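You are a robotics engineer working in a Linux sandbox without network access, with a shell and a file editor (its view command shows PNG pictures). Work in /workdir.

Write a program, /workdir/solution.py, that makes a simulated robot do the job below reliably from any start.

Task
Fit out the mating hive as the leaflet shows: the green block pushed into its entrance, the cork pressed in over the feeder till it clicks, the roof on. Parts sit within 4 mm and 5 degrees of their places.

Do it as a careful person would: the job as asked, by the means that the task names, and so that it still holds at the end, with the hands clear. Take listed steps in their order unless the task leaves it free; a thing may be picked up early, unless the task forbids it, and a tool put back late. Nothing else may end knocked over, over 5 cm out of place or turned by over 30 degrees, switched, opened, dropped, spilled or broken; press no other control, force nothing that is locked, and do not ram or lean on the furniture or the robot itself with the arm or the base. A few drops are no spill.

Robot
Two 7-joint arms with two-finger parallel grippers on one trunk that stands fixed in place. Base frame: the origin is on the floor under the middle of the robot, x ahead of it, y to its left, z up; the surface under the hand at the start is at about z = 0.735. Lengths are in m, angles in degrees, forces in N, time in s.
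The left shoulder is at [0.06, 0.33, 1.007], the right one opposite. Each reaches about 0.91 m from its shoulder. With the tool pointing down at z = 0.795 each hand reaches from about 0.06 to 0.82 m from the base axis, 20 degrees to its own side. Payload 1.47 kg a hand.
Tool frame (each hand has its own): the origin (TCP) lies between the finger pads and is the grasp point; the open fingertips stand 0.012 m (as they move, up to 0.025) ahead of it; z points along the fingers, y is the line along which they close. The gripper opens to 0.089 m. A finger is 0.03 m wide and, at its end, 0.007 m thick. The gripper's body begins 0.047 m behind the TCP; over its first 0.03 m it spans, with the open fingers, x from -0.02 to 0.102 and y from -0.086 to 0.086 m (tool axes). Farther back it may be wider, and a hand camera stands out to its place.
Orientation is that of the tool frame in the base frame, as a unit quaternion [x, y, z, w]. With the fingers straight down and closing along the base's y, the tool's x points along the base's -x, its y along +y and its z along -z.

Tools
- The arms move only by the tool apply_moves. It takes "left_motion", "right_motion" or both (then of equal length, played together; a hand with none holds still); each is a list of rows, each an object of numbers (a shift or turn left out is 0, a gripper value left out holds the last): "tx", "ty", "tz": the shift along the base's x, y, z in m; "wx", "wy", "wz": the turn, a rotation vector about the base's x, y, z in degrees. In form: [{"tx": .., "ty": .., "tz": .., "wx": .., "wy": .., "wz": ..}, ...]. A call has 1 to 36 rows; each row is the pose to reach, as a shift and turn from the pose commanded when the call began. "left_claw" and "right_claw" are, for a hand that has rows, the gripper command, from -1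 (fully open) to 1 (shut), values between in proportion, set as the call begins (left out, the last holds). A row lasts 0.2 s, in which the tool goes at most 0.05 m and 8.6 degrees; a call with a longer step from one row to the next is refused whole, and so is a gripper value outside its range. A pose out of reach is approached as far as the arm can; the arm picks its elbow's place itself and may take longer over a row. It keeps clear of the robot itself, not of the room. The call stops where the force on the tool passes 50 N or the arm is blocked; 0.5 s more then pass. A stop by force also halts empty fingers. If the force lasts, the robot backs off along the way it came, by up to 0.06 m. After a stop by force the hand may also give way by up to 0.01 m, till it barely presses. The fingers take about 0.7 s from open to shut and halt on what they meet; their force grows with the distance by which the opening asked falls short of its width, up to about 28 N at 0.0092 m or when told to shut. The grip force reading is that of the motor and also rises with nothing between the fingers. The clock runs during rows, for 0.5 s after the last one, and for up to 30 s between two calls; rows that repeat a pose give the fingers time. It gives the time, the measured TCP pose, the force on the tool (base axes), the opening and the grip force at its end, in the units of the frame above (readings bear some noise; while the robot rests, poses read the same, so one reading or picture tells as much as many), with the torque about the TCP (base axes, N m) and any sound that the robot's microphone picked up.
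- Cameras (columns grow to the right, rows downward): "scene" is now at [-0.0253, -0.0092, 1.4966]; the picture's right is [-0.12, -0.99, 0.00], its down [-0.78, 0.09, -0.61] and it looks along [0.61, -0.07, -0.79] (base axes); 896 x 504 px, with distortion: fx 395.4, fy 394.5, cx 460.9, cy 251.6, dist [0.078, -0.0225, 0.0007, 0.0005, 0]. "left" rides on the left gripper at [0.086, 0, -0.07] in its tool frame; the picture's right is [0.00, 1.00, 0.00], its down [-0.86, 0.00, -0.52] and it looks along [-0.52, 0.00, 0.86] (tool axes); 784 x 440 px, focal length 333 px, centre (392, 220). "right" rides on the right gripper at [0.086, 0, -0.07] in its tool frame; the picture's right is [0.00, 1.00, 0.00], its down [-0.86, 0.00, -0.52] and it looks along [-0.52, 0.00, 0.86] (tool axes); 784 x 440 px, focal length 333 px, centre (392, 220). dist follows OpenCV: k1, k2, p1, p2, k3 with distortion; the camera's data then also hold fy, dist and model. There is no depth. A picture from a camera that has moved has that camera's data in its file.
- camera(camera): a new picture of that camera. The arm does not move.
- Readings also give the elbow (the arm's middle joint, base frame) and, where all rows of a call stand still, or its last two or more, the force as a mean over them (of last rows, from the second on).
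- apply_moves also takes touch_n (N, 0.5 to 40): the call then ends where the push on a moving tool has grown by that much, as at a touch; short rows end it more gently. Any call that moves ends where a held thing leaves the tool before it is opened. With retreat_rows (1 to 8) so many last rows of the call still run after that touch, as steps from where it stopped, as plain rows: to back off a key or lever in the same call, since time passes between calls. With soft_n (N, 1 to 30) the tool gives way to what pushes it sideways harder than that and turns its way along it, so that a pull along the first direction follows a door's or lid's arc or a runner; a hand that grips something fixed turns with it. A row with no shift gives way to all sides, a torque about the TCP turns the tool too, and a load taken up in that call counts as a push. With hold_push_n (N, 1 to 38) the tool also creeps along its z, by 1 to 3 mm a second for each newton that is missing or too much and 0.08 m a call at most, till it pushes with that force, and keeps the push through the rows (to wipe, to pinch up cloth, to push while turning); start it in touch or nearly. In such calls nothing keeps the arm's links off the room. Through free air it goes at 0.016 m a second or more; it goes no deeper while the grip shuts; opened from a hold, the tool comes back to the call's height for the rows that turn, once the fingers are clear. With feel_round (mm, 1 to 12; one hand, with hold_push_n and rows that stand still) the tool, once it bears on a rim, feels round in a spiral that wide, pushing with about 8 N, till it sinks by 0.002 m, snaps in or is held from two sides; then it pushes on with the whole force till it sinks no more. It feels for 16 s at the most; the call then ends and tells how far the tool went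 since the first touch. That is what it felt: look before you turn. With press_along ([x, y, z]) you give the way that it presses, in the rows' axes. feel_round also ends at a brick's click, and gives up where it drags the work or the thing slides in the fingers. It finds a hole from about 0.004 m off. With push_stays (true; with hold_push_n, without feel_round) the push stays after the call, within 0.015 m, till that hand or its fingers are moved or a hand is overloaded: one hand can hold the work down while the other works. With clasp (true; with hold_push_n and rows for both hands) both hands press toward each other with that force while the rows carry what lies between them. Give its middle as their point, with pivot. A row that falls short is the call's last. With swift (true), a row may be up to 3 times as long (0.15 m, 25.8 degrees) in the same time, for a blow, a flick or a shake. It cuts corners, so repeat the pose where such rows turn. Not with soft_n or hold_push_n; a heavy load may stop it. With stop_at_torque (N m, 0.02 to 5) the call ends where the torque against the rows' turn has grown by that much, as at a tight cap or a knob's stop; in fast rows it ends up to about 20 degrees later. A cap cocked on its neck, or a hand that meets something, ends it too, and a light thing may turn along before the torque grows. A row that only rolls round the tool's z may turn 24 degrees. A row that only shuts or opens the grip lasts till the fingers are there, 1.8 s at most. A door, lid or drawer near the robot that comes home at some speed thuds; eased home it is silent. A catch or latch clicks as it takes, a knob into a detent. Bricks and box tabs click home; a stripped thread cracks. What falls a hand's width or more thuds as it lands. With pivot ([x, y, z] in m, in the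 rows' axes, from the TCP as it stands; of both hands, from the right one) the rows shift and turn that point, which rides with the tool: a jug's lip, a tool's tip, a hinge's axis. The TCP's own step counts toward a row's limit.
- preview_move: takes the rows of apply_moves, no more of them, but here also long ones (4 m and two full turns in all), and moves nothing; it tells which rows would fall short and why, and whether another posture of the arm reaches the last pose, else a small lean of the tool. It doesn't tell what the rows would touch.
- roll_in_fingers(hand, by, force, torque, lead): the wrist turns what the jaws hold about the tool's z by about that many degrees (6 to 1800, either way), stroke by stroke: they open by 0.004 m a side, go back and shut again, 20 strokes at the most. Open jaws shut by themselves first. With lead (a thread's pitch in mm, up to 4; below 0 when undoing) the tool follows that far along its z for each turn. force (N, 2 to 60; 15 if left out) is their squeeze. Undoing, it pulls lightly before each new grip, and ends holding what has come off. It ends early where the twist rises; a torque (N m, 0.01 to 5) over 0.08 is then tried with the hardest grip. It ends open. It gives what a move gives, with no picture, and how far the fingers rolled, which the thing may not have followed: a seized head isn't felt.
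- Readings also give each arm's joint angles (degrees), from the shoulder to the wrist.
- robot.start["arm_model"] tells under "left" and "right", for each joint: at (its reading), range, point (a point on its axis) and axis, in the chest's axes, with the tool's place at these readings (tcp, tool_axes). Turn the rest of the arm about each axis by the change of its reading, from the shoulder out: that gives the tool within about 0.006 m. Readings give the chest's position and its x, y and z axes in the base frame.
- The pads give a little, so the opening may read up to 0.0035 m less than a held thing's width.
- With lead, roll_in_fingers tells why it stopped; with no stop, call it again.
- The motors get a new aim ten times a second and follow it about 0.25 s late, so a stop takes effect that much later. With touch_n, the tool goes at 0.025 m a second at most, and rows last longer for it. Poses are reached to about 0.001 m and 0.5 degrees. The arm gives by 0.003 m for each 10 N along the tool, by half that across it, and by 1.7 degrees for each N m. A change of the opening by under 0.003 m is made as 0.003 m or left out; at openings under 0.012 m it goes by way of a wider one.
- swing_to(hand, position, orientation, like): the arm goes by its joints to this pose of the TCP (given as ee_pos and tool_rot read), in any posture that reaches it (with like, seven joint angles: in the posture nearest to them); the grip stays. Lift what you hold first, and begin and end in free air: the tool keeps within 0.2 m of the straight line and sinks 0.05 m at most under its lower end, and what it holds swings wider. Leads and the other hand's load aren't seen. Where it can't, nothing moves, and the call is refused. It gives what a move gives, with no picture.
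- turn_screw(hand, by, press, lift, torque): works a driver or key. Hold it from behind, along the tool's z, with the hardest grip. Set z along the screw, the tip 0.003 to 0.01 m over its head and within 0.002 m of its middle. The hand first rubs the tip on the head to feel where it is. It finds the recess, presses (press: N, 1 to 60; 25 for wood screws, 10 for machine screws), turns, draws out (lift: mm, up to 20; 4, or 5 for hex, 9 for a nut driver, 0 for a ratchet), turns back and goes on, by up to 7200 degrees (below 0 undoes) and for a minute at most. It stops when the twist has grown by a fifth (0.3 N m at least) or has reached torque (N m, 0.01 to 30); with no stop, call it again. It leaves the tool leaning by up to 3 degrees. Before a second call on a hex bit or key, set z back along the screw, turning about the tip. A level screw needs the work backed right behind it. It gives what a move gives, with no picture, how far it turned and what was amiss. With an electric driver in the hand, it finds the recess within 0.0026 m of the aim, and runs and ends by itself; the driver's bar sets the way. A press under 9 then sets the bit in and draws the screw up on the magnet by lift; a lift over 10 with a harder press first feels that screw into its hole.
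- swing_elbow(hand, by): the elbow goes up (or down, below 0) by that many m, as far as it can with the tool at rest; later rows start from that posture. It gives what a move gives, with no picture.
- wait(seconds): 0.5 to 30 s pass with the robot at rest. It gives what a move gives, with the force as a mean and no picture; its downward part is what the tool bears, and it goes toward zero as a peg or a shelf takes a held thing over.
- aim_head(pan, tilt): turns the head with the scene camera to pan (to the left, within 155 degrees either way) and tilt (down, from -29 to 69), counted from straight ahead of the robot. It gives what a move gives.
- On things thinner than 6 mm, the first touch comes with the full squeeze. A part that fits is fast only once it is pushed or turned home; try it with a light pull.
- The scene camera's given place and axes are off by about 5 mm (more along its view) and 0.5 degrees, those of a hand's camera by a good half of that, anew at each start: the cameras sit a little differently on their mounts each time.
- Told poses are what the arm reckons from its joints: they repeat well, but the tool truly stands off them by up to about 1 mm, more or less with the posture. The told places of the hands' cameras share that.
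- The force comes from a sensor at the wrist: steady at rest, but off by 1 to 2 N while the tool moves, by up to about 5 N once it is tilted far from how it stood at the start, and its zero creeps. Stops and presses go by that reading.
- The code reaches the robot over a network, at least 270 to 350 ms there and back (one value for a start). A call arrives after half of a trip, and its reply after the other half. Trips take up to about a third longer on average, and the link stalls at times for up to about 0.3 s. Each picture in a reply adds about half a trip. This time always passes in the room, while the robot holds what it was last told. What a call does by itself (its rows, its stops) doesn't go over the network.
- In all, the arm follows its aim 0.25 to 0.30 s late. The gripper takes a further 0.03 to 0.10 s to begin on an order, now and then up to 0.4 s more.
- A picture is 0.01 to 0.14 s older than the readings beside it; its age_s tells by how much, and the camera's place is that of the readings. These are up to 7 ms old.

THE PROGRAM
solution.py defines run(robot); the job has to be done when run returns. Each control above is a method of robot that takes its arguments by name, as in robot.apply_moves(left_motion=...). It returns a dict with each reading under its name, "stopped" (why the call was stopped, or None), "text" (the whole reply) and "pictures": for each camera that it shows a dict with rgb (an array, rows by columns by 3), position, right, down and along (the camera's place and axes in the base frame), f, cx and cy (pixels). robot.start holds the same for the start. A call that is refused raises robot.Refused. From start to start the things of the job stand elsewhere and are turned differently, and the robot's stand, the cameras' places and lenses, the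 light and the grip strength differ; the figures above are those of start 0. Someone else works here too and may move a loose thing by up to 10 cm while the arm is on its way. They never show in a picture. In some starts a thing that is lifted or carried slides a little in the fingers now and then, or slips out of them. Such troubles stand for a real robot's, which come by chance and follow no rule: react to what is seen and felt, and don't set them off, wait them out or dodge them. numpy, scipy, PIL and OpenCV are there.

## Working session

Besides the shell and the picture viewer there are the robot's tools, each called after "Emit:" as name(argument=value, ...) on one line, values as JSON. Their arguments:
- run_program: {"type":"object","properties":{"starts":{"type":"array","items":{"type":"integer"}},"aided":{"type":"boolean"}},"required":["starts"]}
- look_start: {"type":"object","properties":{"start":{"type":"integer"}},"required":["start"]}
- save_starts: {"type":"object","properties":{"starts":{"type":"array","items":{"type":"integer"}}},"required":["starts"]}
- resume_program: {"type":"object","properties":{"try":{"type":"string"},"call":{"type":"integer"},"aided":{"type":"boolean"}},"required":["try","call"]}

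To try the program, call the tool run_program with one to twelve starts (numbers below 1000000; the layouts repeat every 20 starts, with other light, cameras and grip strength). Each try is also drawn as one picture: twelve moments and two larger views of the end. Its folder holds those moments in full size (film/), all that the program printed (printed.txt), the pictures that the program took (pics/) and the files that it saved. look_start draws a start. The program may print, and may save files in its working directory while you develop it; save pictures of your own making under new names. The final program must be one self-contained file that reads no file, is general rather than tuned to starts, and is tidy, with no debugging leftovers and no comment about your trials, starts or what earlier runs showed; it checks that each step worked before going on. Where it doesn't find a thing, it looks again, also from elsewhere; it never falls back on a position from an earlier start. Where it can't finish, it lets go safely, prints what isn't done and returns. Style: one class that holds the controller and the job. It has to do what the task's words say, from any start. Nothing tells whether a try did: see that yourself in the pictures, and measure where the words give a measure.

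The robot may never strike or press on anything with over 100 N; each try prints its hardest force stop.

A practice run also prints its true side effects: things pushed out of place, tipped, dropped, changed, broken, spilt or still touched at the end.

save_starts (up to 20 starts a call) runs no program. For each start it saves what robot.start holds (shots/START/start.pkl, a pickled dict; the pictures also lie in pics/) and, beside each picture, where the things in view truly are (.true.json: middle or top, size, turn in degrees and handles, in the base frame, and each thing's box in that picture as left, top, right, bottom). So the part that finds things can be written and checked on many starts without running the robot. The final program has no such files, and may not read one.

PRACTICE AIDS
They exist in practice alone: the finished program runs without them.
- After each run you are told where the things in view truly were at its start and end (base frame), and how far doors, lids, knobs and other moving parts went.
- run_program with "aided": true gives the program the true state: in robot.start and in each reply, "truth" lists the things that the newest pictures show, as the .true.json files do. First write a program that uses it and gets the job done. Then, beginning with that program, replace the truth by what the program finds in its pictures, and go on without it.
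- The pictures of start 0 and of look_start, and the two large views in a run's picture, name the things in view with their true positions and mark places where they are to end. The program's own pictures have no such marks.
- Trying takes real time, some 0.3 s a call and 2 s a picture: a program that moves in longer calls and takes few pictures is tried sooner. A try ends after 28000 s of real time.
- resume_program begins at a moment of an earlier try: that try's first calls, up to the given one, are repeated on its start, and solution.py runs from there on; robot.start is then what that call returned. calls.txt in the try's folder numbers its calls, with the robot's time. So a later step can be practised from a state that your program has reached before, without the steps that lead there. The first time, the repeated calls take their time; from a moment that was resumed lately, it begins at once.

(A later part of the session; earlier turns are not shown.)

```bash
cd /workdir/dev; cat src/30_vision.py
```

```text
# ---------------------------------------------------------------- vision

# How far a pose may be off, along and about x, y and z.
STANDING = (30, 30, 0.5, 0.08, 0.08, 10)
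FLAT = (30, 30, 0.01, 0.01, 0.01, 0.01)
SEATED = (1, 1, 1, 0.5, 0.5, 0.7)
ANYHOW = (8, 8, 8, 8, 8, 8)


def tint_of(rgb):
    """Red over green and blue over green, both made independent of the exposure, and the lightness."""
    level = np.log((np.clip(rgb, 0, 255) + 12) / (275 - np.clip(rgb, 0, 255)))
    light = level.mean(-1, keepdims=True)
    return np.concatenate([(level[..., ::2] - level[..., 1:2]) * np.exp(-light / 4), light], -1)


def likeness(tint, colour):
    """From 0 to 1: how well a tint suits a colour, given by name or by index."""
    index = list(COLOURS).index(colour) if isinstance(colour, str) else colour
    distance = np.sum(((tint - COLOUR_MEANS[index]) / COLOUR_SPREADS[index]) ** 2, -1)
    return 1 / (1 + (distance / 6) ** 3)


def make_view(picture):
    """A picture as a pinhole view. `hiders` lists the (shape, pose) pairs that may stand in the way."""
    where = np.eye(4)
    axes = np.column_stack([picture["right"], picture["down"], picture["along"]])
    where[:3, :3], where[:3, 3] = Rotation.from_matrix(axes).as_matrix(), 1000 * np.array(picture["position"])
    focal = np.array([picture["f"], picture.get("fy", picture["f"])])
    centre = np.array([picture["cx"], picture["cy"]]) - 0.5
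    rgb = np.asarray(picture["rgb"], np.float32)
    if picture.get("dist") is not None:
        lens = np.array([[focal[0], 0, centre[0]], [0, focal[1], centre[1]], [0, 0, 1]])
        rgb = cv2.undistort(rgb, lens, np.array(picture["dist"], float))
    return Record(told=where, pose=where, focal=focal, centre=centre, rgb=cv2.GaussianBlur(rgb, (0, 0), 0.6),
                  size=np.array(rgb.shape[1::-1]), cast=np.zeros(3), hiders=[])


def project(view, points):
    return points[..., :2] / np.maximum(points[..., 2:], 1) * view.focal + view.centre


def rays_through(view, pixels):
    return np.column_stack([(pixels - view.centre) / view.focal, np.ones(len(pixels))])


def on_level(view, pixels, height):
    """Where the rays through these pixels come down to a height."""
    rays = rays_through(view, pixels) @ view.pose[:3, :3].T
    return view.pose[:3, 3] + rays * (height - view.pose[2, 3]) / np.minimum(rays[:, 2:], -1e-3)


def inside(view, pixels, border=0):
    return np.all((pixels >= border) & (pixels <= view.size - 1 - border), axis=-1)


def sample(view, pixels):
    return cv2.remap(view.rgb, pixels.astype(np.float32), None, cv2.INTER_CUBIC, borderMode=cv2.BORDER_REPLICATE)


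def pixel_grid(low, high, step):
    return np.stack(np.meshgrid(*[np.arange(a, b + step / 2, step) for a, b in zip(low, high)]), -1)


def colour_cast(view):
    """By how much this camera's tints are off, judged by the wood of the table."""
    pixels = pixel_grid((0, 0), view.size - 1, 4)
    tint = tint_of(sample(view, pixels)).reshape(-1, 3)
    spots = on_level(view, pixels.reshape(-1, 2), TABLE)
    off = tint[np.all(np.abs(spots[:, :2] - (480, -150)) < (220, 550), axis=1)] - COLOURS["table"][0]
    return np.median(off[np.all(np.abs(off) < (0.27, 0.21, 1.0), axis=1)], axis=0)


def known_scene(view, pixels):
    """Depth and colour of the nearest of the view's hiders at each pixel; beyond them lies the table."""
    rays, to_camera = rays_through(view, pixels), inv(view.pose)
    depths, colours = np.full(len(pixels), np.inf), np.full(len(pixels), list(COLOURS).index("table"))
    for shape, where in view.hiders:
        depth, face = cast(shape, to_camera @ where, rays)
        nearer = depth < depths
        depths[nearer], colours[nearer] = depth[nearer], shape.colours[face[nearer]]
    return depths, colours


def depth_of(view, pixels):
    return known_scene(view, pixels)[0]


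def expected_edges(view, shape, in_camera):
    """The edge points of a shape that should show plainly, with the faces on their two sides."""
    points = carried(in_camera, shape.points)
    index = np.flatnonzero((points[:, 2] > 20) & inside(view, project(view, points), 5))
    pixels, depth = project(view, points[index]), points[index, 2]
    along = unit(project(view, points[index] + 0.1 * shape.tangents[index] @ in_camera[:3, :3].T) - pixels)
    across = along[:, ::-1] * (-1, 1)
    hits = [cast(shape, in_camera, rays_through(view, pixels + step * across)) for step in (-1.5, -0.03, 0.03, 1.5)]
    faces = np.array([face for _, face in hits])
    colours, normals = np.where(faces < 0, -1, shape.colours[faces]), shape.normals[faces]
    same = (colours[1:] == colours[:-1]) & ((faces[1:] < 0) | (np.sum(normals[1:] * normals[:-1], -1) > 0.6))
    upward = normals @ (view.pose @ in_camera)[2, :3]
    lighter = upward[3] - upward[0]
    plain = (same[0] & same[2] & (faces[1] != faces[2]) & (np.minimum(hits[1][0], hits[2][0]) > depth - 1)
             & ((colours[0] != colours[3]) | (np.abs(lighter) > 0.5)))
    for step in (-3, 3):
        plain[plain] = depth_of(view, (pixels + step * across)[plain]) > depth[plain] - 2
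    return Record(points=shape.points[index[plain]], pixels=pixels[plain], along=along[plain],
                  across=across[plain], colours=colours[[0, 3]][:, plain], lighter=lighter[plain])


def find_edges(view, shape, in_camera, reach):
    """Looks up to `reach` pixels across each expected edge for a step between the right colours."""
    edges = expected_edges(view, shape, in_camera)
    edges.strength = np.zeros(len(edges.pixels))
    if not len(edges.pixels):
        return edges
    steps = np.arange(-reach - 2.5, reach + 2.6, 0.5)
    line = edges.pixels[:, None] + steps[:, None] * edges.across[:, None]
    rgb = np.mean([sample(view, line + k * edges.along[:, None]) for k in (-1.5, -0.5, 0.5, 1.5)], axis=0)
    tint = tint_of(rgb) - view.cast
    before, after, steps = tint[:, :-8], tint[:, 8:], steps[4:-4]
    slope = norm(rgb[:, 5:-3] - rgb[:, 3:-5] + (rgb[:, 6:-2] - rgb[:, 2:-6]) / 2, axis=2) / 2
    first, second = edges.colours[:, :, None]
    suits = (np.where(first < 0, 1 - 0.7 * likeness(before, second), likeness(before, first))
             * np.where(second < 0, 1 - 0.7 * likeness(after, first), likeness(after, second))
             * ((first != second) | ((after - before)[..., 2] * edges.lighter[:, None] > 0)))
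    peak = np.pad((slope[:, 1:-1] >= slope[:, 2:]) & (slope[:, 1:-1] > slope[:, :-2]), ((0, 0), (1, 1)))
    strength = peak * np.clip((slope - 3) / (slope + 12), 0, 1) * suits ** 0.4
    best = np.clip((strength * np.exp(-0.4 * (steps / reach) ** 2)).argmax(1), 1, len(steps) - 2)
    rows = np.arange(len(best))
    left, top, right = (slope[rows, best + k] for k in (-1, 0, 1))
    offset = steps[best] + 0.25 * np.clip((left - right) / (left - 2 * top + right - 1e-9), -1, 1)
    edges.pixels = edges.pixels + offset[:, None] * edges.across
    edges.strength = strength[rows, best]
    return edges


def unknown(start, spread):
    """A pose to be fitted; `spread` tells how far it may shift along and turn about its own axes."""
    return Record(start=start, pose=start, spread=np.array(spread, float))


def chained(links):
    matrix = np.eye(4)
    for link in links:
        matrix = matrix @ getattr(link, "pose", link)
    return matrix


def edge_errors(unknowns, view, chain, edges):
    """The edges' errors in pixels, and how these change with the unknown poses."""
    points = carried(chained(chain), edges.points)
    errors = np.sum((project(view, points) - edges.pixels) * edges.across, axis=1)
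    pull = edges.across * view.focal / points[:, 2:]
    pull = np.column_stack([pull, -np.sum(pull * points[:, :2], axis=1) / points[:, 2]])
    slopes = np.zeros((len(points), 6 * len(unknowns)))
    for (slot, item), (place, link) in product(enumerate(unknowns), enumerate(chain, 1)):
        if link is item:
            local = pull @ chained(chain[:place])[:3, :3]
            lever = carried(chained(chain[place:]), edges.points)
            slopes[:, 6 * slot:6 * slot + 6] = np.hstack([local, np.radians(np.cross(lever, local))])
    return errors, slopes


def adjust(unknowns, sightings, reaches=(8, 4, 2, 2)):
    """Moves the unknown poses till the models lie on the pictures' edges.

    A sighting is (view, shape, chain); the product of its chain of poses and unknowns is
    the shape's pose in the camera. Gives, for each, the share and the number of edge points met.
    """
    stiffness = np.concatenate([item.spread for item in unknowns]) ** -2.0
    for reach in reaches:
        found = [find_edges(view, shape, chained(chain), reach) for view, shape, chain in sightings]
        for scale in reach * np.array([0.8, 0.5, 0.35, 0.25, 0.25]):
            drift = [inv(item.start) @ item.pose for item in unknowns]
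            gradient = stiffness * np.concatenate([np.r_[d[:3, 3], turn_of(d)] for d in drift])
            curvature, met = np.diag(stiffness), []
            for (view, _, chain), edges in zip(sightings, found):
                errors, slopes = edge_errors(unknowns, view, chain, edges)
                weights = 2 * edges.strength ** 2 / (1 + (errors / scale) ** 2) ** 2
                curvature += slopes.T @ (slopes * weights[:, None])
                gradient += slopes.T @ (errors * weights)
                met.append((np.abs(errors) < 1) & (edges.strength > 0.15))
            steps = -np.linalg.solve(curvature, gradient).reshape(-1, 6)
            for item, step in zip(unknowns, steps):
                item.pose = item.pose @ pose(step[:3], step[3:])
    return [Record(share=m.sum() / max(len(m), 1), count=int(m.sum()), expected=len(m)) for m in met]


def colour_match(view, shape, where):
    """How well the picture has the shape's colours where it should show (0 to 1), and how much of it shows."""
    in_camera = inv(view.pose) @ where
    corners = np.clip(project(view, carried(in_camera, shape.corners)), -view.size / 2, 1.5 * view.size)
    pixels = pixel_grid(corners.min(0), corners.max(0), max(np.ptp(corners, axis=0).max() / 45, 0.5)).reshape(-1, 2)
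    depth, face = cast(shape, in_camera, rays_through(view, pixels))
    shows = (face >= 0) & inside(view, pixels) & (depth < depth_of(view, pixels) + 1)
    if shows.sum() < 10:
        return 0.0, 0.0
    tint = tint_of(sample(view, pixels[None, shows]))[0] - view.cast
    return likeness(tint, shape.colours[face[shows]]).mean(), shows.sum() / np.sum(face >= 0)


def patches(view, colour):
    """Middles of the patches of a colour that known things don't account for, the largest first."""
    pixels = pixel_grid((0, 0), view.size - 2, 2)
    mask = likeness(tint_of(sample(view, pixels)) - view.cast, colour) > 0.5
    known = np.zeros(mask.shape, np.uint8)
    known[mask] = np.isfinite(depth_of(view, pixels[mask]))
    mask = (mask & (cv2.dilate(known, np.ones((3, 3))) == 0)).astype(np.uint8)
    mask = cv2.morphologyEx(mask, cv2.MORPH_OPEN, np.ones((2, 2)))
    _, _, stats, middles = cv2.connectedComponentsWithStats(cv2.morphologyEx(mask, cv2.MORPH_CLOSE, np.ones((5, 5))))
    areas = 4 * stats[1:, cv2.CC_STAT_AREA]
    return [(2 * middles[1 + k], areas[k]) for k in np.argsort(-areas)]


def distinct(poses, distance, angle):
    chosen = []
    for where in poses:
        if not any(near(where, other, distance, angle) for other in chosen):
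            chosen.append(where)
    return chosen


def standing_poses(view, shape, colour, yaws):
    """Rough poses at which the shape, standing on the table, covers patches of its colour."""
    results, tried = [], []
    for pixel, area in patches(view, colour):
        spot = on_level(view, pixel[None], TABLE + shape.middle[2])[0]
        size = norm(shape.high - shape.low) / 2
        radius = size * view.focal[0] / carried(inv(view.pose), spot)[2]
        if area < 0.02 * radius ** 2 or norm(spot[:2]) > 1100 or any(norm(spot - s) < size / 2 for s in tried):
            continue
        tried.append(spot)
        step = radius / 15
        window = pixel_grid(pixel - 19 * step, pixel + 19 * step, step)
        field = pixel_grid(pixel - 31 * step, pixel + 31 * step, step)
        tint = tint_of(sample(view, field)) - view.cast
        free = inside(view, field) & np.isinf(depth_of(view, field.reshape(-1, 2))).reshape(field.shape[:2])
        gains = {c: ((likeness(tint, c) - 0.5) * free).astype(np.float32) for c in set(shape.colours)}
        rays = rays_through(view, window.reshape(-1, 2))
        for yaw in yaws:
            standing = turned(z=yaw) @ pose(-shape.middle)
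            face = cast(shape, inv(view.pose) @ pose(spot) @ standing, rays)[1].reshape(window.shape[:2])
            drawn = np.where(face < 0, -1, shape.colours[face])
            score = sum(cv2.matchTemplate(gain, (drawn == c).astype(np.float32), cv2.TM_CCORR)
                        for c, gain in gains.items())
            _, best, _, corner = cv2.minMaxLoc(score)
            moved = on_level(view, (pixel + (np.array(corner) - 12) * step)[None], spot[2])[0]
            results.append((best, pose(moved) @ standing))
        if len(tried) == 5:
            break
    return distinct([where for score, where in sorted(results, key=lambda result: -result[0]) if score > 0], 30, 25)[:4]


def levelled(shape, start, spread):
    """The chain for fitting a shape whose spread is given about its middle, with z along the vertical."""
    level = pose(carried(start, shape.middle), (0, 0, yaw_of(start)))
    return [unknown(level, spread), inv(level) @ start]


def match(views, shape, start, spread=STANDING, reaches=(10, 6, 3, 2)):
    """Fits a shape from a rough pose and rates how well the pictures bear it out."""
    chain = levelled(shape, start, spread)
    found = adjust(chain[:1], [(view, shape, [inv(view.pose)] + chain) for view in views], reaches)
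    count, expected = np.sum([(f.count, f.expected) for f in found], axis=0)
    colours, shown = np.transpose([colour_match(view, shape, chained(chain)) for view in views])
    return Record(pose=chained(chain), count=count, expected=expected, share=count / max(expected, 1),
                  colour=colours @ shown / (shown.sum() + 1e-9), shown=shown.max())


def vagueness(view, shape, where, spread):
    """How uncertain a fit of the shape in this view would be in its worst direction."""
    chain = [inv(view.pose)] + levelled(shape, where, spread)
    slopes = edge_errors(chain[1:2], view, chain, expected_edges(view, shape, chained(chain)))[1]
    return np.sqrt(np.diag(inv(slopes.T @ slopes + np.diag(chain[1].spread ** -2.0))).max())


def best_of(results):
    return max(results, key=lambda r: r.share * r.colour * r.shown ** 0.3, default=None)


def right_way_round(views, shape, result):
    """A match, or the one half a turn from it where the pictures speak clearly for that."""
    other = match(views, shape, result.pose @ turned(z=180))
    return other if 3 * other.count - other.expected > 3 * result.count - result.expected + 10 else result


def slots_right_way(views, shape, where):
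    """Of the four poses in which the excluder has the same outline, the one that suits its slots."""
    y, z = pixel_grid((-48, -100), (48, -3), 1).reshape(-1, 2).T
    slotted = (np.abs((y + 43.5) % 29 - 14.5) < 12) & ((z + 19.1) % 8.3 < 4.2) & (np.abs(z + 54.4) < 40) & (abs(y) < 42)

    def contrast(option, view):
        side = 2 * np.sign(carried(inv(option), view.pose[:3, 3])[0])
        points = carried(inv(view.pose) @ option, np.column_stack([np.full(len(y), side), y, z]))
        pixels = project(view, points)
        shows = inside(view, pixels) & (depth_of(view, pixels) > points[:, 2])
        light = tint_of(sample(view, pixels[None]))[0, shows, 2]
        return -np.sum((light - light.mean()) * slotted[shows]) if shows.any() else 0

    options = [where @ pose(shape.middle, (turn, 0, 0)) @ pose(-shape.middle) for turn in range(0, 360, 90)]
    return max(options, key=lambda option: sum(contrast(option, view) for view in views) + 30 * option[2, 2])


def skin_of(shape, random, count=220):
    """Points strewn over what shows of a shape from six sides, with their faces and the area of each."""
    size = shape.high - shape.low
    area = 2 * np.sum(np.prod(size) / size) / count
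    points, faces = [], []
    for axis, side in product(range(3), (-1, 1)):
        eye = shape.middle + 1e4 * side * np.eye(3)[axis]
        rays = random.uniform(shape.low, shape.high, (int(np.prod(size) / size[axis] / area) + 1, 3)) - eye
        depth, face = cast(shape, pose(-eye), rays)
        points.append(eye + rays[face >= 0] * depth[face >= 0, None])
        faces.append(face[face >= 0])
    return np.vstack(points) - shape.middle, np.concatenate(faces), area


def evidence_in(view, colours):
    """Maps of half the size: the known things' depth, and how much better than theirs each colour suits."""
    pixels = pixel_grid((0, 0), view.size - 2, 2)
    tint = tint_of(sample(view, pixels)) - view.cast
    depth, known = (values.reshape(pixels.shape[:2]) for values in known_scene(view, pixels.reshape(-1, 2)))
    explained = np.maximum(likeness(tint, known), 0.35)
    spots = on_level(view, pixels.reshape(-1, 2), TABLE + 60).reshape(*pixels.shape[:2], 3)
    on_table = np.all(np.abs(spots[..., :2] - (500, -100)) < (330, 620), axis=-1)
    gains = np.array([(likeness(tint, colour) - explained) * on_table for colour in colours])
    return Record(depth=depth, gains=np.pad(gains[:, 1:-1, 1:-1], ((0, 0), (1, 1), (1, 1))))


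def tumbled_poses(views, shape, around, radius):
    """Rough poses, in any attitude and within `radius` of a point, that explain what else is in the views."""
    random = np.random.default_rng(0)
    points, faces, area = skin_of(shape, random)
    colours, kinds = np.unique(shape.colours[faces], return_inverse=True)
    maps = [evidence_in(view, colours) for view in views]

    def worth(middles, turns):
        axes = turns.as_matrix().transpose(0, 2, 1)
        spots, normals = points @ axes + middles[:, None], shape.normals[faces] @ axes
        sunk = np.maximum(TABLE - 2 - spots[..., 2].min(1), 0) + np.maximum(norm(middles - around, axis=1) - radius, 0)
        total = -40 * area * sunk / 10
        for view, evidence in zip(views, maps):
            local = (spots - view.pose[:3, 3]) @ view.pose[:3, :3]
            facing = np.maximum(-np.sum(normals @ view.pose[:3, :3] * unit(local), axis=-1), 0)
            column, row = np.clip(project(view, local) / 2 + 0.5, 0, view.size // 2 - 1).astype(int).transpose(2, 0, 1)
            shows = local[..., 2] < evidence.depth[row, column] + 2
            total += area * np.sum(evidence.gains[kinds, row, column] * facing * shows, axis=1)
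        return total

    middles = []
    for view, evidence in zip(views, maps):
        pixels = 2 * np.argwhere(cv2.blur(evidence.gains.max(0), (3, 3)) > 0.3)[:, ::-1]
        pixels = pixels[random.integers(len(pixels), size=20000)] if len(pixels) else pixels
        middles.append(on_level(view, pixels, TABLE + 170 * random.random((len(pixels), 1)) ** 1.5))
    middles = random.permutation(np.vstack(middles))
    middles = middles[norm(middles - around, axis=1) < radius][:8000]
    if not len(middles):
        return []
    rests = Rotation.create_group("O")
    turns = (Rotation.from_rotvec(random.normal(size=(len(middles), 3)) * (0.25, 0.25, 0))
             * Rotation.from_rotvec(random.random((len(middles), 1)) * (0, 0, np.pi / 2))
             * rests[random.integers(len(rests), size=len(middles))])
    scores = worth(middles, turns)
    for keep, step in zip((400, 300, 200, 150, 100, 80, 60, 60, 60, 60), np.geomspace(1, 0.15, 10)):
        parents = np.repeat(np.argsort(-scores)[:keep], 4000 // keep).reshape(-1, 4000 // keep)
        noise = random.normal(size=(*parents.shape, 6)) * step * (np.arange(parents.shape[1]) > 0)[:, None]
        middles = middles[parents.ravel()] + noise.reshape(-1, 6)[:, :3] * norm(shape.high - shape.low) / 12
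        turns = Rotation.from_rotvec(0.25 * noise.reshape(-1, 6)[:, 3:]) * turns[parents.ravel()]
        scores = worth(middles, turns)
        best = scores.reshape(parents.shape).argmax(1) + np.arange(len(parents)) * parents.shape[1]
        middles, turns, scores = middles[best], turns[best], scores[best]
    return distinct([pose(middles[k], turns[k].as_rotvec(degrees=True)) @ pose(-shape.middle)
                     for k in np.argsort(-scores) if scores[k] > 0], 12, 15)[:10]


def find_leaflet(views):
    """The pose at which the leaflet's foot and sides have white within them and the table without."""
    marks = [(x, 18 * side, side) for x in range(-180, 181, 72) for side in (-1, 1)]
    marks += [((210 - 18 * side) * end, up, side) for end in (-1, 1) for up in (40, 80, 120, 160) for side in (-1, 1)]
    across, up, side = np.transpose(marks)
    points = np.column_stack([across, 0.5 * up - 97, 0.866 * up + TABLE + 4])
    spots = np.pad(pixel_grid((500, -600), (1100, 400), 12).reshape(-1, 2), ((0, 0), (0, 1)))
    yaws = np.arange(-130, -49, 4)
    scores = np.zeros((len(yaws), len(spots)))
    for view in views:
        tint = tint_of(view.rgb) - view.cast
        paper = likeness(tint, "white") - likeness(tint, "table")
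        for score, yaw in zip(scores, yaws):
            pixels = project(view, carried(inv(view.pose), carried(turned(z=yaw), points) + spots[:, None]))
            score += cv2.remap(paper, pixels.astype(np.float32), None, cv2.INTER_LINEAR) @ side
    turn, spot = np.unravel_index(scores.argmax(), scores.shape)
    return pose(spots[spot] + (0, 0, TABLE), (0, 0, yaws[turn])) if scores.max() > 15 else None
```

```bash
cd /workdir/dev; cat src/40_reach.py
```

```text
# ---------------------------------------------------------------- the hand and its grips

OPEN = 88.8
MOST_LEAN = 52
SHOULDERS = {"left": np.array([60.0, 330, 1007]), "right": np.array([60.0, -330, 1007])}
CAMERA = shifted(86.3, 0, -70.1) @ turned(y=-31.17) @ turned(z=90)
DOWN = turned(y=180)
RACK_PLACES = {"excluder": shifted(109, 0, 113),
               **{f"frame {k}": shifted(x, 0, 114) for k, x in enumerate(RACK_NOTCHES, 1)}}


def raised(where, height):
    return shifted(z=height) @ where


def spun(where, angle):
    """A pose turned about the vertical through its own origin."""
    return pose(where[:3, 3], (0, 0, angle)) @ pose(-where[:3, 3]) @ where


def between(a, b, share):
    middle = a @ pose(turn=share * turn_of(inv(a) @ b))
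    middle[:3, 3] = a[:3, 3] + share * (b[:3, 3] - a[:3, 3])
    return middle


def nearest_on(path, where):
    """The pose along a path that lies nearest to the given one."""
    poses = [between(a, b, share) for a, b in zip(path, path[1:]) for share in np.linspace(0, 1, 21)]
    return min(poses, key=lambda p: norm((p - where)[:3, 3]))


def heading(tool):
    """The way along the table in which the hand camera looks."""
    return np.degrees(np.arctan2(-tool[0, 1], tool[1, 1]))


def lean(tool):
    return 180 - slant(tool)


def bearing(side, tool):
    way = tool[:3, 3] - SHOULDERS[side]
    return np.degrees(np.arctan2(way[1], way[0]))


def twist(side, tool):
    """How far the wrist is rolled from the middle of its range."""
    return (heading(tool) - bearing(side, tool)) % 360 - 180


def stretch(side, tool):
    """The distance from the shoulder to the joint that bends the wrist; 649 is the straight arm."""
    way = carried(inv(tool), SHOULDERS[side])
    return np.hypot(way[2] + 247, norm(way[:2]) - 76)


def strain(side, tool):
    """How awkward a pose is for an arm; infinite where it is out of reach."""
    span, roll, wrist = stretch(side, tool), abs(twist(side, tool)), carried(tool, (0, 0, -247))
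    cramped = wrist[0] < 85 or norm(wrist[:2] - SHOULDERS[side][:2] * (1, -1)) < 225
    if not 150 < span < 634 or roll > 168 or lean(tool) > MOST_LEAN or cramped:
        return np.inf
    return (max(span - 590, 0) / 25) ** 2 + (max(220 - span, 0) / 35) ** 2 + (roll / 150) ** 6


@cache
def finger_shape(opening):
    return make_shape(finger_solids(opening), 5.0)


@cache
def wrist_points():
    return make_shape(wrist_solids(), 9.0).points


@cache
def hand_corners():
    return np.vstack([corners for _, corners in finger_solids(OPEN) + finger_solids(0) + wrist_solids()])


def grips(point, across, width, opening, tilts=(0,), cost=0.0):
    """Grips from above that shut along the direction `across` on a point 10 behind the fingertips."""
    return [Record(tool=pose(point) @ turned(z=across + flip) @ DOWN @ turned(y=tilt) @ shifted(z=10 - fingertip(width)),
                   width=width, opening=opening, cost=cost + (tilt / 30) ** 2, slanted=False)
            for flip in (-90, 90) for tilt in tilts]


def slanted_grips(point, across, width, opening, tilts=range(-180, 180, 15), backs=(0, 6, 12)):
    """Grips for a part that has fallen over, with the fingers stopping some way short of the point."""
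    return [changed(grip, tool=grip.tool @ shifted(z=-back), cost=3 + back / 10, slanted=True)
            for grip in grips(point, across, width, opening, tilts) for back in backs]


def approach(tool, grip):
    """The pose from which the fingers go in for a grip, and to which they come back."""
    way = -tool[:3, 2] if grip.slanted else unit((0, 0, 1) - tool[:3, 1] * tool[2, 1])
    return pose(25 * way) @ tool


def wall_grips():
    tilts = (0, 15, 30, -15)
    found = [grips((x, 60 * side, RIM - 22), 90, 16, 40, tilts, abs(x) / 100)
             for side in (-1, 1) for x in (-65, -30, 0, 30)]
    return sum(found + [grips((108 * side, 0, RIM - 22), 0, 12, 40, tilts, 1) for side in (-1, 1)], [])


def block_grips():
    by_ends = [grips((0, y, z), 0, 58, opening, (0, -8, -12, -16, -22, -28, 15, 30), (z - 15) / 6 + (80 - opening) / 20)
               for y in (-8, -17, -20) for z in (15, 19) for opening in (80, 68)]
    return sum(by_ends + [grips((0, 0, z), 90, 38, 50, (0, 15, 30), 1 + (z - 13) / 6) for z in (13, 18)], [])


def frame_grips():
    return sum([grips((0, y, 2 + tilt / 12), 0, 16, 28, [tilt], abs(y) / 15)
                for y in (0, -20, 20) for tilt in (0, 15, 30, 40)], [])


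def cork_grips():
    return sum([grips((0, 0, 18.5 + tilt / 5), across, 30, 44, [tilt])
                for across in range(0, 180, 20) for tilt in (0, 15, 30)], [])


def rescue_grips(name):
    """Further grips for a part that doesn't stand upright. A frame is taken by a side bar, clear of the wax."""
    found = []
    if name == "block":
        found = [slanted_grips((0, -6, 11), 0, 58, 74), slanted_grips((0, 0, 10), 90, 38, 52)]
    elif name == "cork":
        found = [slanted_grips((0, 0, 14), across, 30, 44, backs=(4, 10)) for across in range(0, 180, 20)]
    elif name == "feeder":
        found = [slanted_grips((0, y, z), 0, 46, 62, backs=[0]) for y in (-35, 0, 35) for z in (15, 50, 87)]
        found += [slanted_grips((0, 0, z), 90, 10, 30, (-50, -45, -40, 40, 45, 50), [0]) for z in (108, 111)]
    elif name.startswith("frame"):
        for y, z, side, tilt in product((-43.75, 43.75), (-55, -70), (-1, 1), (25, 35, 40, 45, 50, 55, 65)):
            back = 10 + (2.3 + 15.2 * np.cos(np.radians(tilt))) / np.sin(np.radians(tilt))
            found.append(slanted_grips((0, y, z), 90, 6.5, 20, [side * tilt], [back]))
    return sum(found, [])


def way_in(place, corner, mouth, dip):
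    """The poses by which a part gets into a place that leaves it 1 mm on each side from the height `mouth` down.

    Tipped a little, the part dips one corner in, takes that up against the wall and then comes level.
    """
    sides = np.sign(corner[:2])
    pivot = raised(place, mouth - dip - carried(place, corner)[2]) @ pose(corner)
    slide, tip = -0.6 * dip * sides, np.degrees(dip) * sides / np.maximum(np.abs(corner[:2]), 1)

    def at(height=0):
        return pivot @ pose((*slide, height), (-tip[1], tip[0], 0)) @ pose(-corner)

    path = [at(dip + 5), at(), at()]
    for axis in np.flatnonzero(sides):
        slide[axis] = 2.6 * sides[axis]
        path += [at(), at()]
        slide[axis], tip[axis] = 1.7 * sides[axis], 0
        path += [at(), at()]
    return path


def make_things():
    """All things by name, the parts in the leaflet's order.

    `seats` are a part's right poses in the hive and `turns` the yaws at which it looks the same.
    A thing that sits in another has that as its `base`, and its pose there as its `place`.
    `aside` is how far the hand has to move sideways to see past the part, and `lead` describes
    a tight fit for way_in. A part that got lost has `last`, where its middle was, and is marked
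    as `fallen` if it may lie anyhow.
    """
    def thing(name, solids, spacing, colour, handles=(), seat=None, turns=(0,), aside=0, lead=None):
        return Record(name=name, solids=solids, shape=make_shape(solids, spacing), colour=colour,
                      grips=list(handles), rescue=rescue_grips(name), turns=turns, aside=aside, lead=lead,
                      seats=[pose(seat, (0, 0, turn)) for turn in turns] if seat else [],
                      pose=None, base=None, place=None, last=None, fallen=False, fitted=False)

    things = {item.name: item for item in [
        thing("hive", hive_solids(), 4, "blue", wall_grips()),
        thing("rack", rack_solids(), 6, "pine"),
        thing("leaflet", leaflet_solids(), 8, "white"),
        thing("block", block_solids(), 2, "green", block_grips(), (ENTRANCE_X, -71.2, FLOOR)),
        thing("excluder", excluder_solids(), 2, "steel", grips((0, 0, -12), 0, 4, 22, (0, 10, 18, 30)),
              (RAILS_X, 0, FLOOR + 103), (0, 180), lead=((0, 51, -103), LEDGE, 5)),
        thing("feeder", feeder_solids(), 3, "red", grips((0, 0, 88), 90, 10, 34, (0, 8)),
              (FEEDER_X, 0, FLOOR), (0, 180)),
        *[thing(f"frame {k}", frame_solids(), 2.5, "pine", frame_grips(), (x, 0, 116), (0, 180),
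                lead=((0, 60, -14), RIM, 2.8))
          for k, x in enumerate(HIVE_NOTCHES, 1)],
        thing("board", board_solids(), 3, "pine", grips((0, 0, 19), 90, 18, 40) + grips((0, 0, 22), 90, 18, 40, [15]),
              (0, 0, LEDGE), aside=90, lead=((106, 60, 0), RIM, 4)),
        thing("cork", cork_solids(), 2, "cork", cork_grips(), (HOLE_X, 0, LEDGE), range(0, 360, 20)),
        thing("roof", roof_solids(), 5, "felt",
              grips((0, 0, 75), 90, 18, 44) + grips((0, 0, 78), 90, 18, 44, (-15, 15)),
              (0, 0, RIM - 14), (0, 180), aside=130)]}
    for name, place in RACK_PLACES.items():
        things[name].base, things[name].place = things["rack"], place
    return things
```

```bash
cd /workdir/dev; sed -n 1,430p src/50_job.py
```

```text
# ---------------------------------------------------------------- the job

Setback = RuntimeError
# Rounds of views straight down: the camera's x, its way out from the middle of the table, and its heading.
OVERVIEWS = ([(470, 265, 0), (580, 265, -20)], [(500, 0, -20), (680, 150, -10)], [(380, 480, 20), (600, 480, 10)])
SIDES = [turned(x=90), turned(x=-90), turned(y=90), turned(y=-90)]
FEELING = ((0, 0), (1, 1), (-1, -1), (1, -1))


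class HiveFitter:
    """Controls both arms and works through the leaflet."""

    def __init__(self, robot):
        self.robot = robot
        self.things = make_things()
        self.parts = [thing for thing in self.things.values() if thing.seats]
        self.hive, self.rack, self.leaflet = (self.things[name] for name in ("hive", "rack", "leaflet"))
        self.hands = [Record(side=side, out=out, offset=np.zeros(3), mount=np.eye(4), holds=None, doubts=False)
                      for side, out in (("left", 1), ("right", -1))]
        self.casts = {}
        self.ground = None
        self.snags = []
        self.clicked = False
        self.take_in(robot.start)
        for hand in self.hands:
            hand.aim = hand.pose

    # ---- readings and motion

    def take_in(self, reply):
        """Notes a reply's readings. A hand's `offset` brings them in line with its camera's pose."""
        self.reply = reply
        self.clicked |= any(sound in str(reply.get("heard")) for sound in ("snap", "click"))
        for hand in self.hands:
            hand.elbow_roll = abs(reply[f"{hand.side}_joint angles"][2])
            hand.told = 1000 * np.array(reply[f"{hand.side}_ee_pos"])
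            hand.opening = 1000 * reply[f"{hand.side}_grip_width"]
            hand.force = np.array(reply[f"{hand.side}_contact_force"])
            hand.pose = pose(hand.told + hand.offset,
                             Rotation.from_quat(reply[f"{hand.side}_tool_rot"]).as_rotvec(degrees=True))
        self.follow()

    def follow(self):
        """Lets held things go with their hand, and the others with what they sit in."""
        for hand in self.hands:
            if hand.holds:
                hand.holds.pose = hand.pose @ inv(hand.grasp)
        for thing in self.parts:
            if thing.base:
                thing.pose = None if thing.base.pose is None else thing.base.pose @ thing.place

    def other(self, hand):
        return self.hands[hand is self.hands[0]]

    def holder(self, thing):
        return next((hand for hand in self.hands if hand.holds is thing), None)

    def move(self, hand, path, opening=None, step=40.0, pause=0, **options):
        """Takes the tool through a list of poses. Tells whether it got to the last one."""
        start = pose(hand.offset) @ hand.aim
        poses = [start] * pause
        for a, b in zip([start] + path, path):
            distance, angle = apart(a, b)
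            count = max(1, int(np.ceil(max(distance / step, angle / 8))))
            poses += [between(a, b, k / count) for k in range(1, count + 1)]
        if opening is not None:
            options[f"{hand.side}_claw"] = float(np.clip(1 - 2 * opening / OPEN, -1, 1))
        arrived = True
        while poses and arrived:
            count = next((k for k, p in enumerate(poses) if k == 36 or apart(start, p)[1] > 170), len(poses))
            rows = [np.r_[(p - start)[:3, 3] / 1000, turn_of(p @ inv(start))].tolist() for p in poses[:count]]
            options[f"{hand.side}_motion"] = [dict(zip(("tx", "ty", "tz", "wx", "wy", "wz"), row)) for row in rows]
            self.take_in(self.robot.apply_moves(**options))
            sent, end, poses = [start] + poses[:count], poses[count - 1], poses[count:]
            load = norm(hand.force)
            arrived = not self.reply["stopped"] and near(hand.pose, end, 5 + load, 3 + load / 8)
            if self.reply["stopped"] and "touch_n" in options:
                end = nearest_on(sent, hand.pose)
            elif not arrived:
                end = hand.pose
            start, hand.aim = end, pose(-hand.offset) @ end
            self.check_grip(hand)
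        return arrived

    def nudge(self, hand, way, **options):
        """Shifts the tool from where it was last told to be."""
        return self.move(hand, [pose(hand.offset + way) @ hand.aim], **options)

    def set_fingers(self, hand, opening):
        self.move(hand, [], opening, pause=1)

    def sink(self, hand, goal, touch=4.0, step=5.0):
        """Goes gently to a pose. Tells whether it got there without touching anything."""
        return self.move(hand, [goal], step=step, touch_n=touch)

    def swing(self, hand, goal):
        """Goes to a pose by the joints, ending with the elbow up."""
        like = [-hand.out * bearing(hand.side, goal), 0, 0, 110, 0, 70, hand.out * twist(hand.side, goal)]
        try:
            self.take_in(self.robot.swing_to(
                hand=hand.side, position=((goal[:3, 3] - hand.offset) / 1000).tolist(),
                orientation=Rotation.from_matrix(goal[:3, :3]).as_quat().tolist(), like=list(map(float, like))))
        except self.robot.Refused:
            return False
        hand.aim = pose(-hand.offset) @ hand.pose
        return near(hand.pose, goal, 8, 4)

    def cruising(self, tool, load=None, grasp=None):
        """The same pose, high enough for the hand and its load to pass over everything."""
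        tops = [carried(t.pose, t.shape.corners)[:, 2].max() for t in self.obstacles(load, self.leaflet)]
        low = carried(tool, hand_corners())[:, 2].min() - 3
        if load:
            low = min(low, carried(tool @ inv(grasp), load.shape.corners)[:, 2].min())
        return raised(tool, max(0, max(tops + [TABLE + RIM]) + 15 - low))

    def above(self, hand, tool):
        return self.cruising(tool, hand.holds, hand.holds and hand.grasp)

    def rise(self, hand):
        goal = self.above(hand, pose(hand.offset) @ hand.aim)
        if goal[2, 3] > hand.pose[2, 3] + 2:
            self.move(hand, [goal], step=20)

    def travel(self, hand, goal, opening=None):
        """Rises, crosses over with the wrist rolling the way that it can, and sinks to the goal."""
        self.rise(hand)
        start, end = self.above(hand, hand.pose), self.above(hand, goal)
        roll = np.diff([twist(hand.side, tool) + bearing(hand.side, tool) for tool in (start, end)])[0]
        path = []
        for share in np.linspace(0, 1, int(max(apart(start, end)[0] / 36, abs(roll) / 7)) + 2)[1:-1]:
            tool = self.above(hand, spun(between(start, spun(end, -roll), share), roll * share))
            inward = pose(5 * unit((SHOULDERS[hand.side] - tool[:3, 3]) * (1, 1, 0)))
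            while stretch(hand.side, tool) > 636:
                tool = inward @ tool
            path.append(tool)
        pause = max(0, 3 - len(path)) if opening is not None and abs(opening - hand.opening) > 5 else 0
        if not self.move(hand, path + [end] * (1 + pause), opening):
            if norm(hand.force) > 8:
                raise Setback("the hand met something on its way")
            self.nudge(hand, (0, 0, 60))
            if not (self.swing(hand, raised(end, 50)) and self.move(hand, [end])):
                raise Setback("the arm doesn't get there")
        if end[2, 3] > goal[2, 3] + 0.3 and not self.sink(hand, goal):
            raise self.snag(goal, "the hand met something on its way down")

    def park(self, hand):
        """Takes an empty hand out of the way, with its elbow up; a loaded one waits over the table."""
        rest = shifted(330, 530 * hand.out, 1080) @ turned(z=180) @ DOWN
        if hand.holds:
            rest = pose((420, 330 * hand.out, TABLE), turn_of(hand.pose))
            rest = self.above(hand, spun(rest, 180 - heading(rest)))
        if not near(hand.pose, rest, 20, 20):
            self.travel(hand, rest, None if hand.holds else OPEN)
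        if hand.elbow_roll > 40 and not hand.holds:
            self.swing(hand, rest)

    def check_grip(self, hand):
        """Notices a thing that has left the fingers."""
        if hand.holds and (hand.opening < max(hand.grip.width - 6, 0.6) or "left the tool" in str(self.reply["stopped"])):
            lost, hand.holds = hand.holds, None
            raise self.lose(lost, f"the {lost.name} slipped out of the fingers")

    def lose(self, thing, reason, fallen=True):
        """Forgets where a thing is, and gives the setback."""
        thing.last, thing.fallen = carried(thing.pose, thing.shape.middle), fallen and bool(thing.seats)
        thing.pose = thing.base = None
        self.follow()
        return Setback(reason)

    def snag(self, tool, reason, weight=1):
        """Notes a tool pose that didn't work, so that plans keep away from it, and gives the setback."""
        self.snags += [tool] * weight
        return Setback(reason)

    # ---- seeing

    def view_of(self, camera, picture):
        view = make_view(picture)
        if camera not in self.casts:
            self.casts[camera] = colour_cast(view)
        view.cast = self.casts[camera]
        for hand in self.hands:
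            if hand.side == camera:
                view.pose = view.told @ hand.mount
                hand.pose = view.told @ inv(CAMERA)
                hand.offset = hand.pose[:3, 3] - hand.told
                hand.lens = dict(focal=view.focal, centre=view.centre, size=view.size)
                view.hiders = [(finger_shape(round(hand.opening)), hand.pose)]
        self.follow()
        return view

    def look(self, camera):
        return self.view_of(camera, self.robot.camera(camera=camera)["pictures"][camera])

    def obstacles(self, *but):
        """The things whose poses are known, without the given ones and what sits in them."""
        return [t for t in self.things.values()
                if t.pose is not None and not any(b is not None and (t is b or t.base is b) for b in but)]

    def past_things(self, view, *but):
        """The view with all known things, but for the given ones, as hiders."""
        return changed(view, hiders=view.hiders + [(t.shape, t.pose) for t in self.obstacles(*but)])

    def whole(self, thing):
        """The shape of a thing together with the parts that sit in it."""
        inner = [(colour, carried(part.place, corners))
                 for part in self.parts if part.base is thing for colour, corners in part.solids]
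        return make_shape(thing.solids + inner, 4) if inner else thing.shape

    def calibrate(self, hand, views):
        """Finds how the camera sits on its hand from the outline of the open fingers."""
        solids = finger_solids(OPEN)
        pads = make_shape([s for k, s in enumerate(solids) if k % 5 < 3], 1.0)
        links = make_shape([s for k, s in enumerate(solids) if k % 5 >= 3])

        def fitted(start, rounds):
            tool = changed(unknown(inv(CAMERA), (3, 3, 3, 0.4, 0.4, 0.4)), pose=start)
            for reaches in rounds:
                sightings = [(changed(v, hiders=[(links, v.pose @ tool.pose)]), pads, [tool]) for v in views]
                tool.count = sum(found.count for found in adjust([tool], sightings, reaches))
            return tool

        best = inv(CAMERA)
        for across, along, rounds in ((3, (-9, -3, 3, 9), [(22, 16), (10, 5), (3, 2)]),
                                      (1, (-2, 0, 2), [(4, 3), (2,)])):
            fits = [fitted(shifted(x, 0, z) @ best, rounds) for x in (-across, 0, across) for z in along]
            best = max(fits, key=lambda fit: fit.count).pose
        hand.mount = inv(best @ CAMERA)
        for view in views:
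            view.pose = view.told @ hand.mount

    def search(self, view, thing):
        """The best match for a thing standing anywhere on the table in this view, or None."""
        shape, view = self.whole(thing), self.past_things(view, thing)
        starts = standing_poses(view, shape, thing.colour, range(0, 360 // len(thing.turns), 10))
        results = [match([view], shape, start) for start in starts]
        if results and len(thing.turns) == 1 and thing.grips:
            results = [right_way_round([view], shape, best_of(results))]
        return best_of([r for r in results if r.share > 0.48 and r.colour > 0.45 and r.shown > 0.1 and r.count > 20])

    def confirm(self, view, thing):
        """The match for a thing close to where it is thought to be, or None."""
        shape, views = self.whole(thing), [self.past_things(view, thing)]
        result = match(views, shape, thing.pose, reaches=(6, 3, 2, 2))
        if result.share < 0.7:
            result = best_of([result, match(views, shape, thing.pose, reaches=(24, 12, 6, 3, 2))])
        if thing.name == "board":
            result = right_way_round(views, shape, result)
        return result if result.share * result.colour > 0.27 and result.count > 20 else None

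    def put(self, thing, where):
        """Notes a thing's new pose; of those that look the same, the one nearest to the old pose."""
        old = where if thing.pose is None else thing.pose
        thing.pose = min((where @ turned(z=turn) for turn in thing.turns), key=lambda p: apart(p, old)[1])
        if thing.base:
            thing.place = inv(thing.base.pose) @ thing.pose
        self.follow()

    def observe(self, view, thing):
        """Brings a thing's pose up to date from a close view."""
        may_lie = bool(thing.base) or thing.fallen
        result = self.confirm(view, thing) or (not may_lie and self.search(view, thing))
        if not result:
            raise self.lose(thing, f"the {thing.name} isn't where it was", may_lie)
        self.put(thing, result.pose)

    def observe_held(self, view, hand):
        """Measures how the part lies between the fingers, where it may have slid up or down and swung.

        A slide shows in the edges that run from finger to finger, and in how wide a broad part looks.
        """
        shape, view = hand.holds.shape, self.past_things(view, hand.holds)
        crossing = np.abs(shape.tangents @ hand.grasp[:3, 1]) > 0.7
        ends = changed(shape, points=shape.points[crossing], tangents=shape.tangents[crossing])
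        plumb = turned(y=np.degrees(np.arctan2(-hand.pose[2, 0], -hand.pose[2, 2])))
        broad = 2.0 * (hand.grip.width > 5)

        def fitted(edges, slide, spread, reaches):
            slide = unknown(slide, np.maximum(spread, 0.01))
            chain = [inv(view.pose) @ hand.pose @ plumb, slide, inv(hand.grasp @ plumb)]
            return adjust([slide], [(view, edges, chain)], reaches)[0].share, slide.pose

        options = []
        for drop in (0, 5, 10, -5):
            _, slide = fitted(ends, shifted(z=drop), (1, 0, 2.5, 0, 1.5, 0), (10, 5, 2))
            share, slide = fitted(shape, slide, (broad / 3, 0.5, broad, 0.3, broad / 3, 0.3), (4, 2))
            options.append((share + fitted(ends, slide, [0] * 6, [2])[0] - abs(drop) / 100, slide))
        hand.grasp = hand.grasp @ plumb @ inv(plumb @ max(options, key=lambda option: option[0])[1])
        self.follow()

    def vantages(self, hand, point):
        """The poses within reach from which the hand's camera looks at a point from close by."""
        tools = [self.cruising(pose(point, (0, 0, yaw)) @ raised(DOWN, 60) @ turned(y=tilt))
                 for yaw in range(0, 360, 30) for tilt in (0, 20)]
        return [tool for tool in tools if strain(hand.side, tool) < np.inf]

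    def look_at(self, hand, thing, tool):
        """A close view of a thing: from above the given pose, unless it shows far better from elsewhere."""
        tool = self.cruising(raised(tool, 60))
        tools = sorted(self.vantages(hand, carried(thing.pose, thing.shape.middle)), key=lambda t: apart(t, tool)[1])
        if strain(hand.side, tool) < np.inf or not tools:
            tools.insert(0, tool)
        views = [Record(pose=t @ CAMERA, hiders=[(finger_shape(round(OPEN)), t)], **hand.lens) for t in tools]
        doubts = [vagueness(self.past_things(view, thing), thing.shape, thing.pose, FLAT) for view in views]
        self.travel(hand, next(t for t, doubt in zip(tools, doubts) if doubt <= 2.2 * min(doubts)), OPEN)
        return self.look(hand.side)

    def overview(self, hand, x, out, turn):
        """A view straight down from high above the table."""
        camera = shifted(x, out * hand.out - 75, 1240) @ turned(z=180 + turn * hand.out) @ DOWN @ turned(z=90)
        self.travel(hand, camera @ inv(CAMERA), OPEN)
        return self.look(hand.side)

    def survey(self):
        """Looks over the table, from more places if need be, till the pose of every thing is known."""
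        first = self.ground is None
        views = {hand.side: [self.view_of(hand.side, self.robot.start["pictures"][hand.side])] if first else []
                 for hand in self.hands}
        for hand in self.hands:
            self.park(hand)
        scene = self.look("scene")
        sought = [t for t in self.things.values() if t is not self.leaflet and not t.base and not self.holder(t)
                  and (t.grips or t.pose is None)]
        for viewpoints in OVERVIEWS:
            for hand in self.hands:
                if not hand.holds:
                    self.park(self.other(hand))
                    views[hand.side] += [self.overview(hand, *viewpoint) for viewpoint in viewpoints]
                    if first:
                        self.calibrate(hand, views[hand.side])
            for thing in sought:
                self.locate(thing, views["left"] + views["right"])
            for thing in sought:
                if thing.pose is None and thing.last is not None and thing.seats:
                    self.hunt(thing, views["left"] + views["right"])
            sought = [thing for thing in sought if thing.pose is None]
            if not sought:
                break
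        if self.leaflet.pose is None:
            self.locate_leaflet([scene] + views["left"] + views["right"])
        if first:
            self.ground = ConvexHull(np.vstack([carried(t.pose, t.shape.corners)[:, :2] for t in self.obstacles()]))

    def locate_leaflet(self, views):
        rough = find_leaflet(views)
        if rough is not None:
            sheet = unknown(rough, (15, 15, 0.1, 0.1, 0.1, 3))
            adjust([sheet], [(self.past_things(view), self.leaflet.shape, [inv(view.pose), sheet]) for view in views],
                   (14, 8, 4))
            self.leaflet.pose = sheet.pose

    def locate(self, thing, views):
        """Finds a thing where it was, or standing elsewhere. One that no view could show keeps its pose."""
        result = None
        if thing.pose is not None:
            result = best_of([r for r in (self.confirm(view, thing) for view in views) if r and r.share > 0.5])
            shown = max(colour_match(self.past_things(view, thing), thing.shape, thing.pose)[1] for view in views)
            if not result and shown < 0.3:
                return
        if not result and not thing.fallen:
            result = best_of([r for r in (self.search(view, thing) for view in views) if r])
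        if result:
            self.put(thing, result.pose)
        elif thing.pose is not None:
            self.lose(thing, "", thing.fallen)

    def hunt(self, part, overviews):
        """Finds a part that may lie anyhow, from close by at the likeliest places."""
        overviews = [self.past_things(view) for view in overviews]
        close, far = ([pose(carried(where, part.shape.middle)) for where in tumbled_poses(overviews, part.shape, part.last, r)]
                      for r in (200, 900))
        for place in distinct(close[:1] + [pose(part.last)] + far, 70, 1)[:4]:
            point = np.r_[place[:2, 3], TABLE + 50]
            hand = min(self.hands, key=lambda h: norm(point - SHOULDERS[h.side]) + 1000 * bool(h.holds))
            tools = self.vantages(hand, point)
            if not tools:
                continue
            self.park(self.other(hand))
            views = []
            for roll in (-90, 0, 90):
                self.travel(hand, min(tools, key=lambda t: abs(twist(hand.side, t) - roll) + lean(t)), OPEN)
                views.append(self.look(hand.side))
            part.pose = self.pin_down(part, views, point)
            if part.pose is not None:
                return

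    def pin_down(self, part, views, point):
        """The pose near a point, in any attitude, that several close views bear out for a part; or None."""
        for base in (self.hive, self.rack):
            result = base.pose is not None and best_of([r for r in (self.confirm(view, base) for view in views) if r])
            if result and near(result.pose, base.pose, 6, 3):
                self.put(base, result.pose)
        views = [self.past_things(view) for view in views]
        seats = [self.hive.pose @ seat for seat in part.seats[:1] if self.hive.pose is not None]
        starts = tumbled_poses(views, part.shape, point, 140) + seats + [slot for _, slot in self.free_slots(part)]

        def merit(result):
            return result.count * result.share * result.colour

        results = [match(views, part.shape, start, ANYHOW, (14, 8, 4, 2)) for start in starts]
        for result in sorted(results, key=merit)[-2:]:
            middle = pose(part.shape.middle)
            results += [match(views, part.shape, result.pose @ middle @ pose(turn=turn) @ inv(middle), ANYHOW)
                        for turn in 180 * np.eye(3)]
        best = max(results, key=merit, default=None)
        if not (best and best.share > 0.45 and best.colour > 0.55 and best.count > 60):
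            return None
        return slots_right_way(views, part.shape, best.pose) if part.name == "excluder" else best.pose

    # ---- planning

    @staticmethod
    def spare_room(tool, opening, obstacles):
        """The room that the hand has to spare in this pose; below 0 it is too near something."""
        spare = 8.0
        for points, margin in ((finger_shape(round(opening)).points, 0.8), (wrist_points(), 4)):
            points = carried(tool, points)
            spare = min([spare, points[:, 2].min() - TABLE - margin]
                        + [room(points, t.shape, t.pose, 14) - margin for t in obstacles])
            if spare < 0:
                break
        return spare

    def effort(self, hand, tools, top, opening, obstacles):
        """The cost of working in these tool poses after coming down from `top`; infinite where it can't be done."""
        snags = sum(any(near(snag, tool, 20, 12) for tool in tools) for snag in self.snags)
        cost, spare = max(strain(hand.side, tool) for tool in tools + [top]) + (0, 4, np.inf)[min(snags, 2)], np.inf
        for tool in tools:
            if cost == np.inf or spare < 0:
                return np.inf
```

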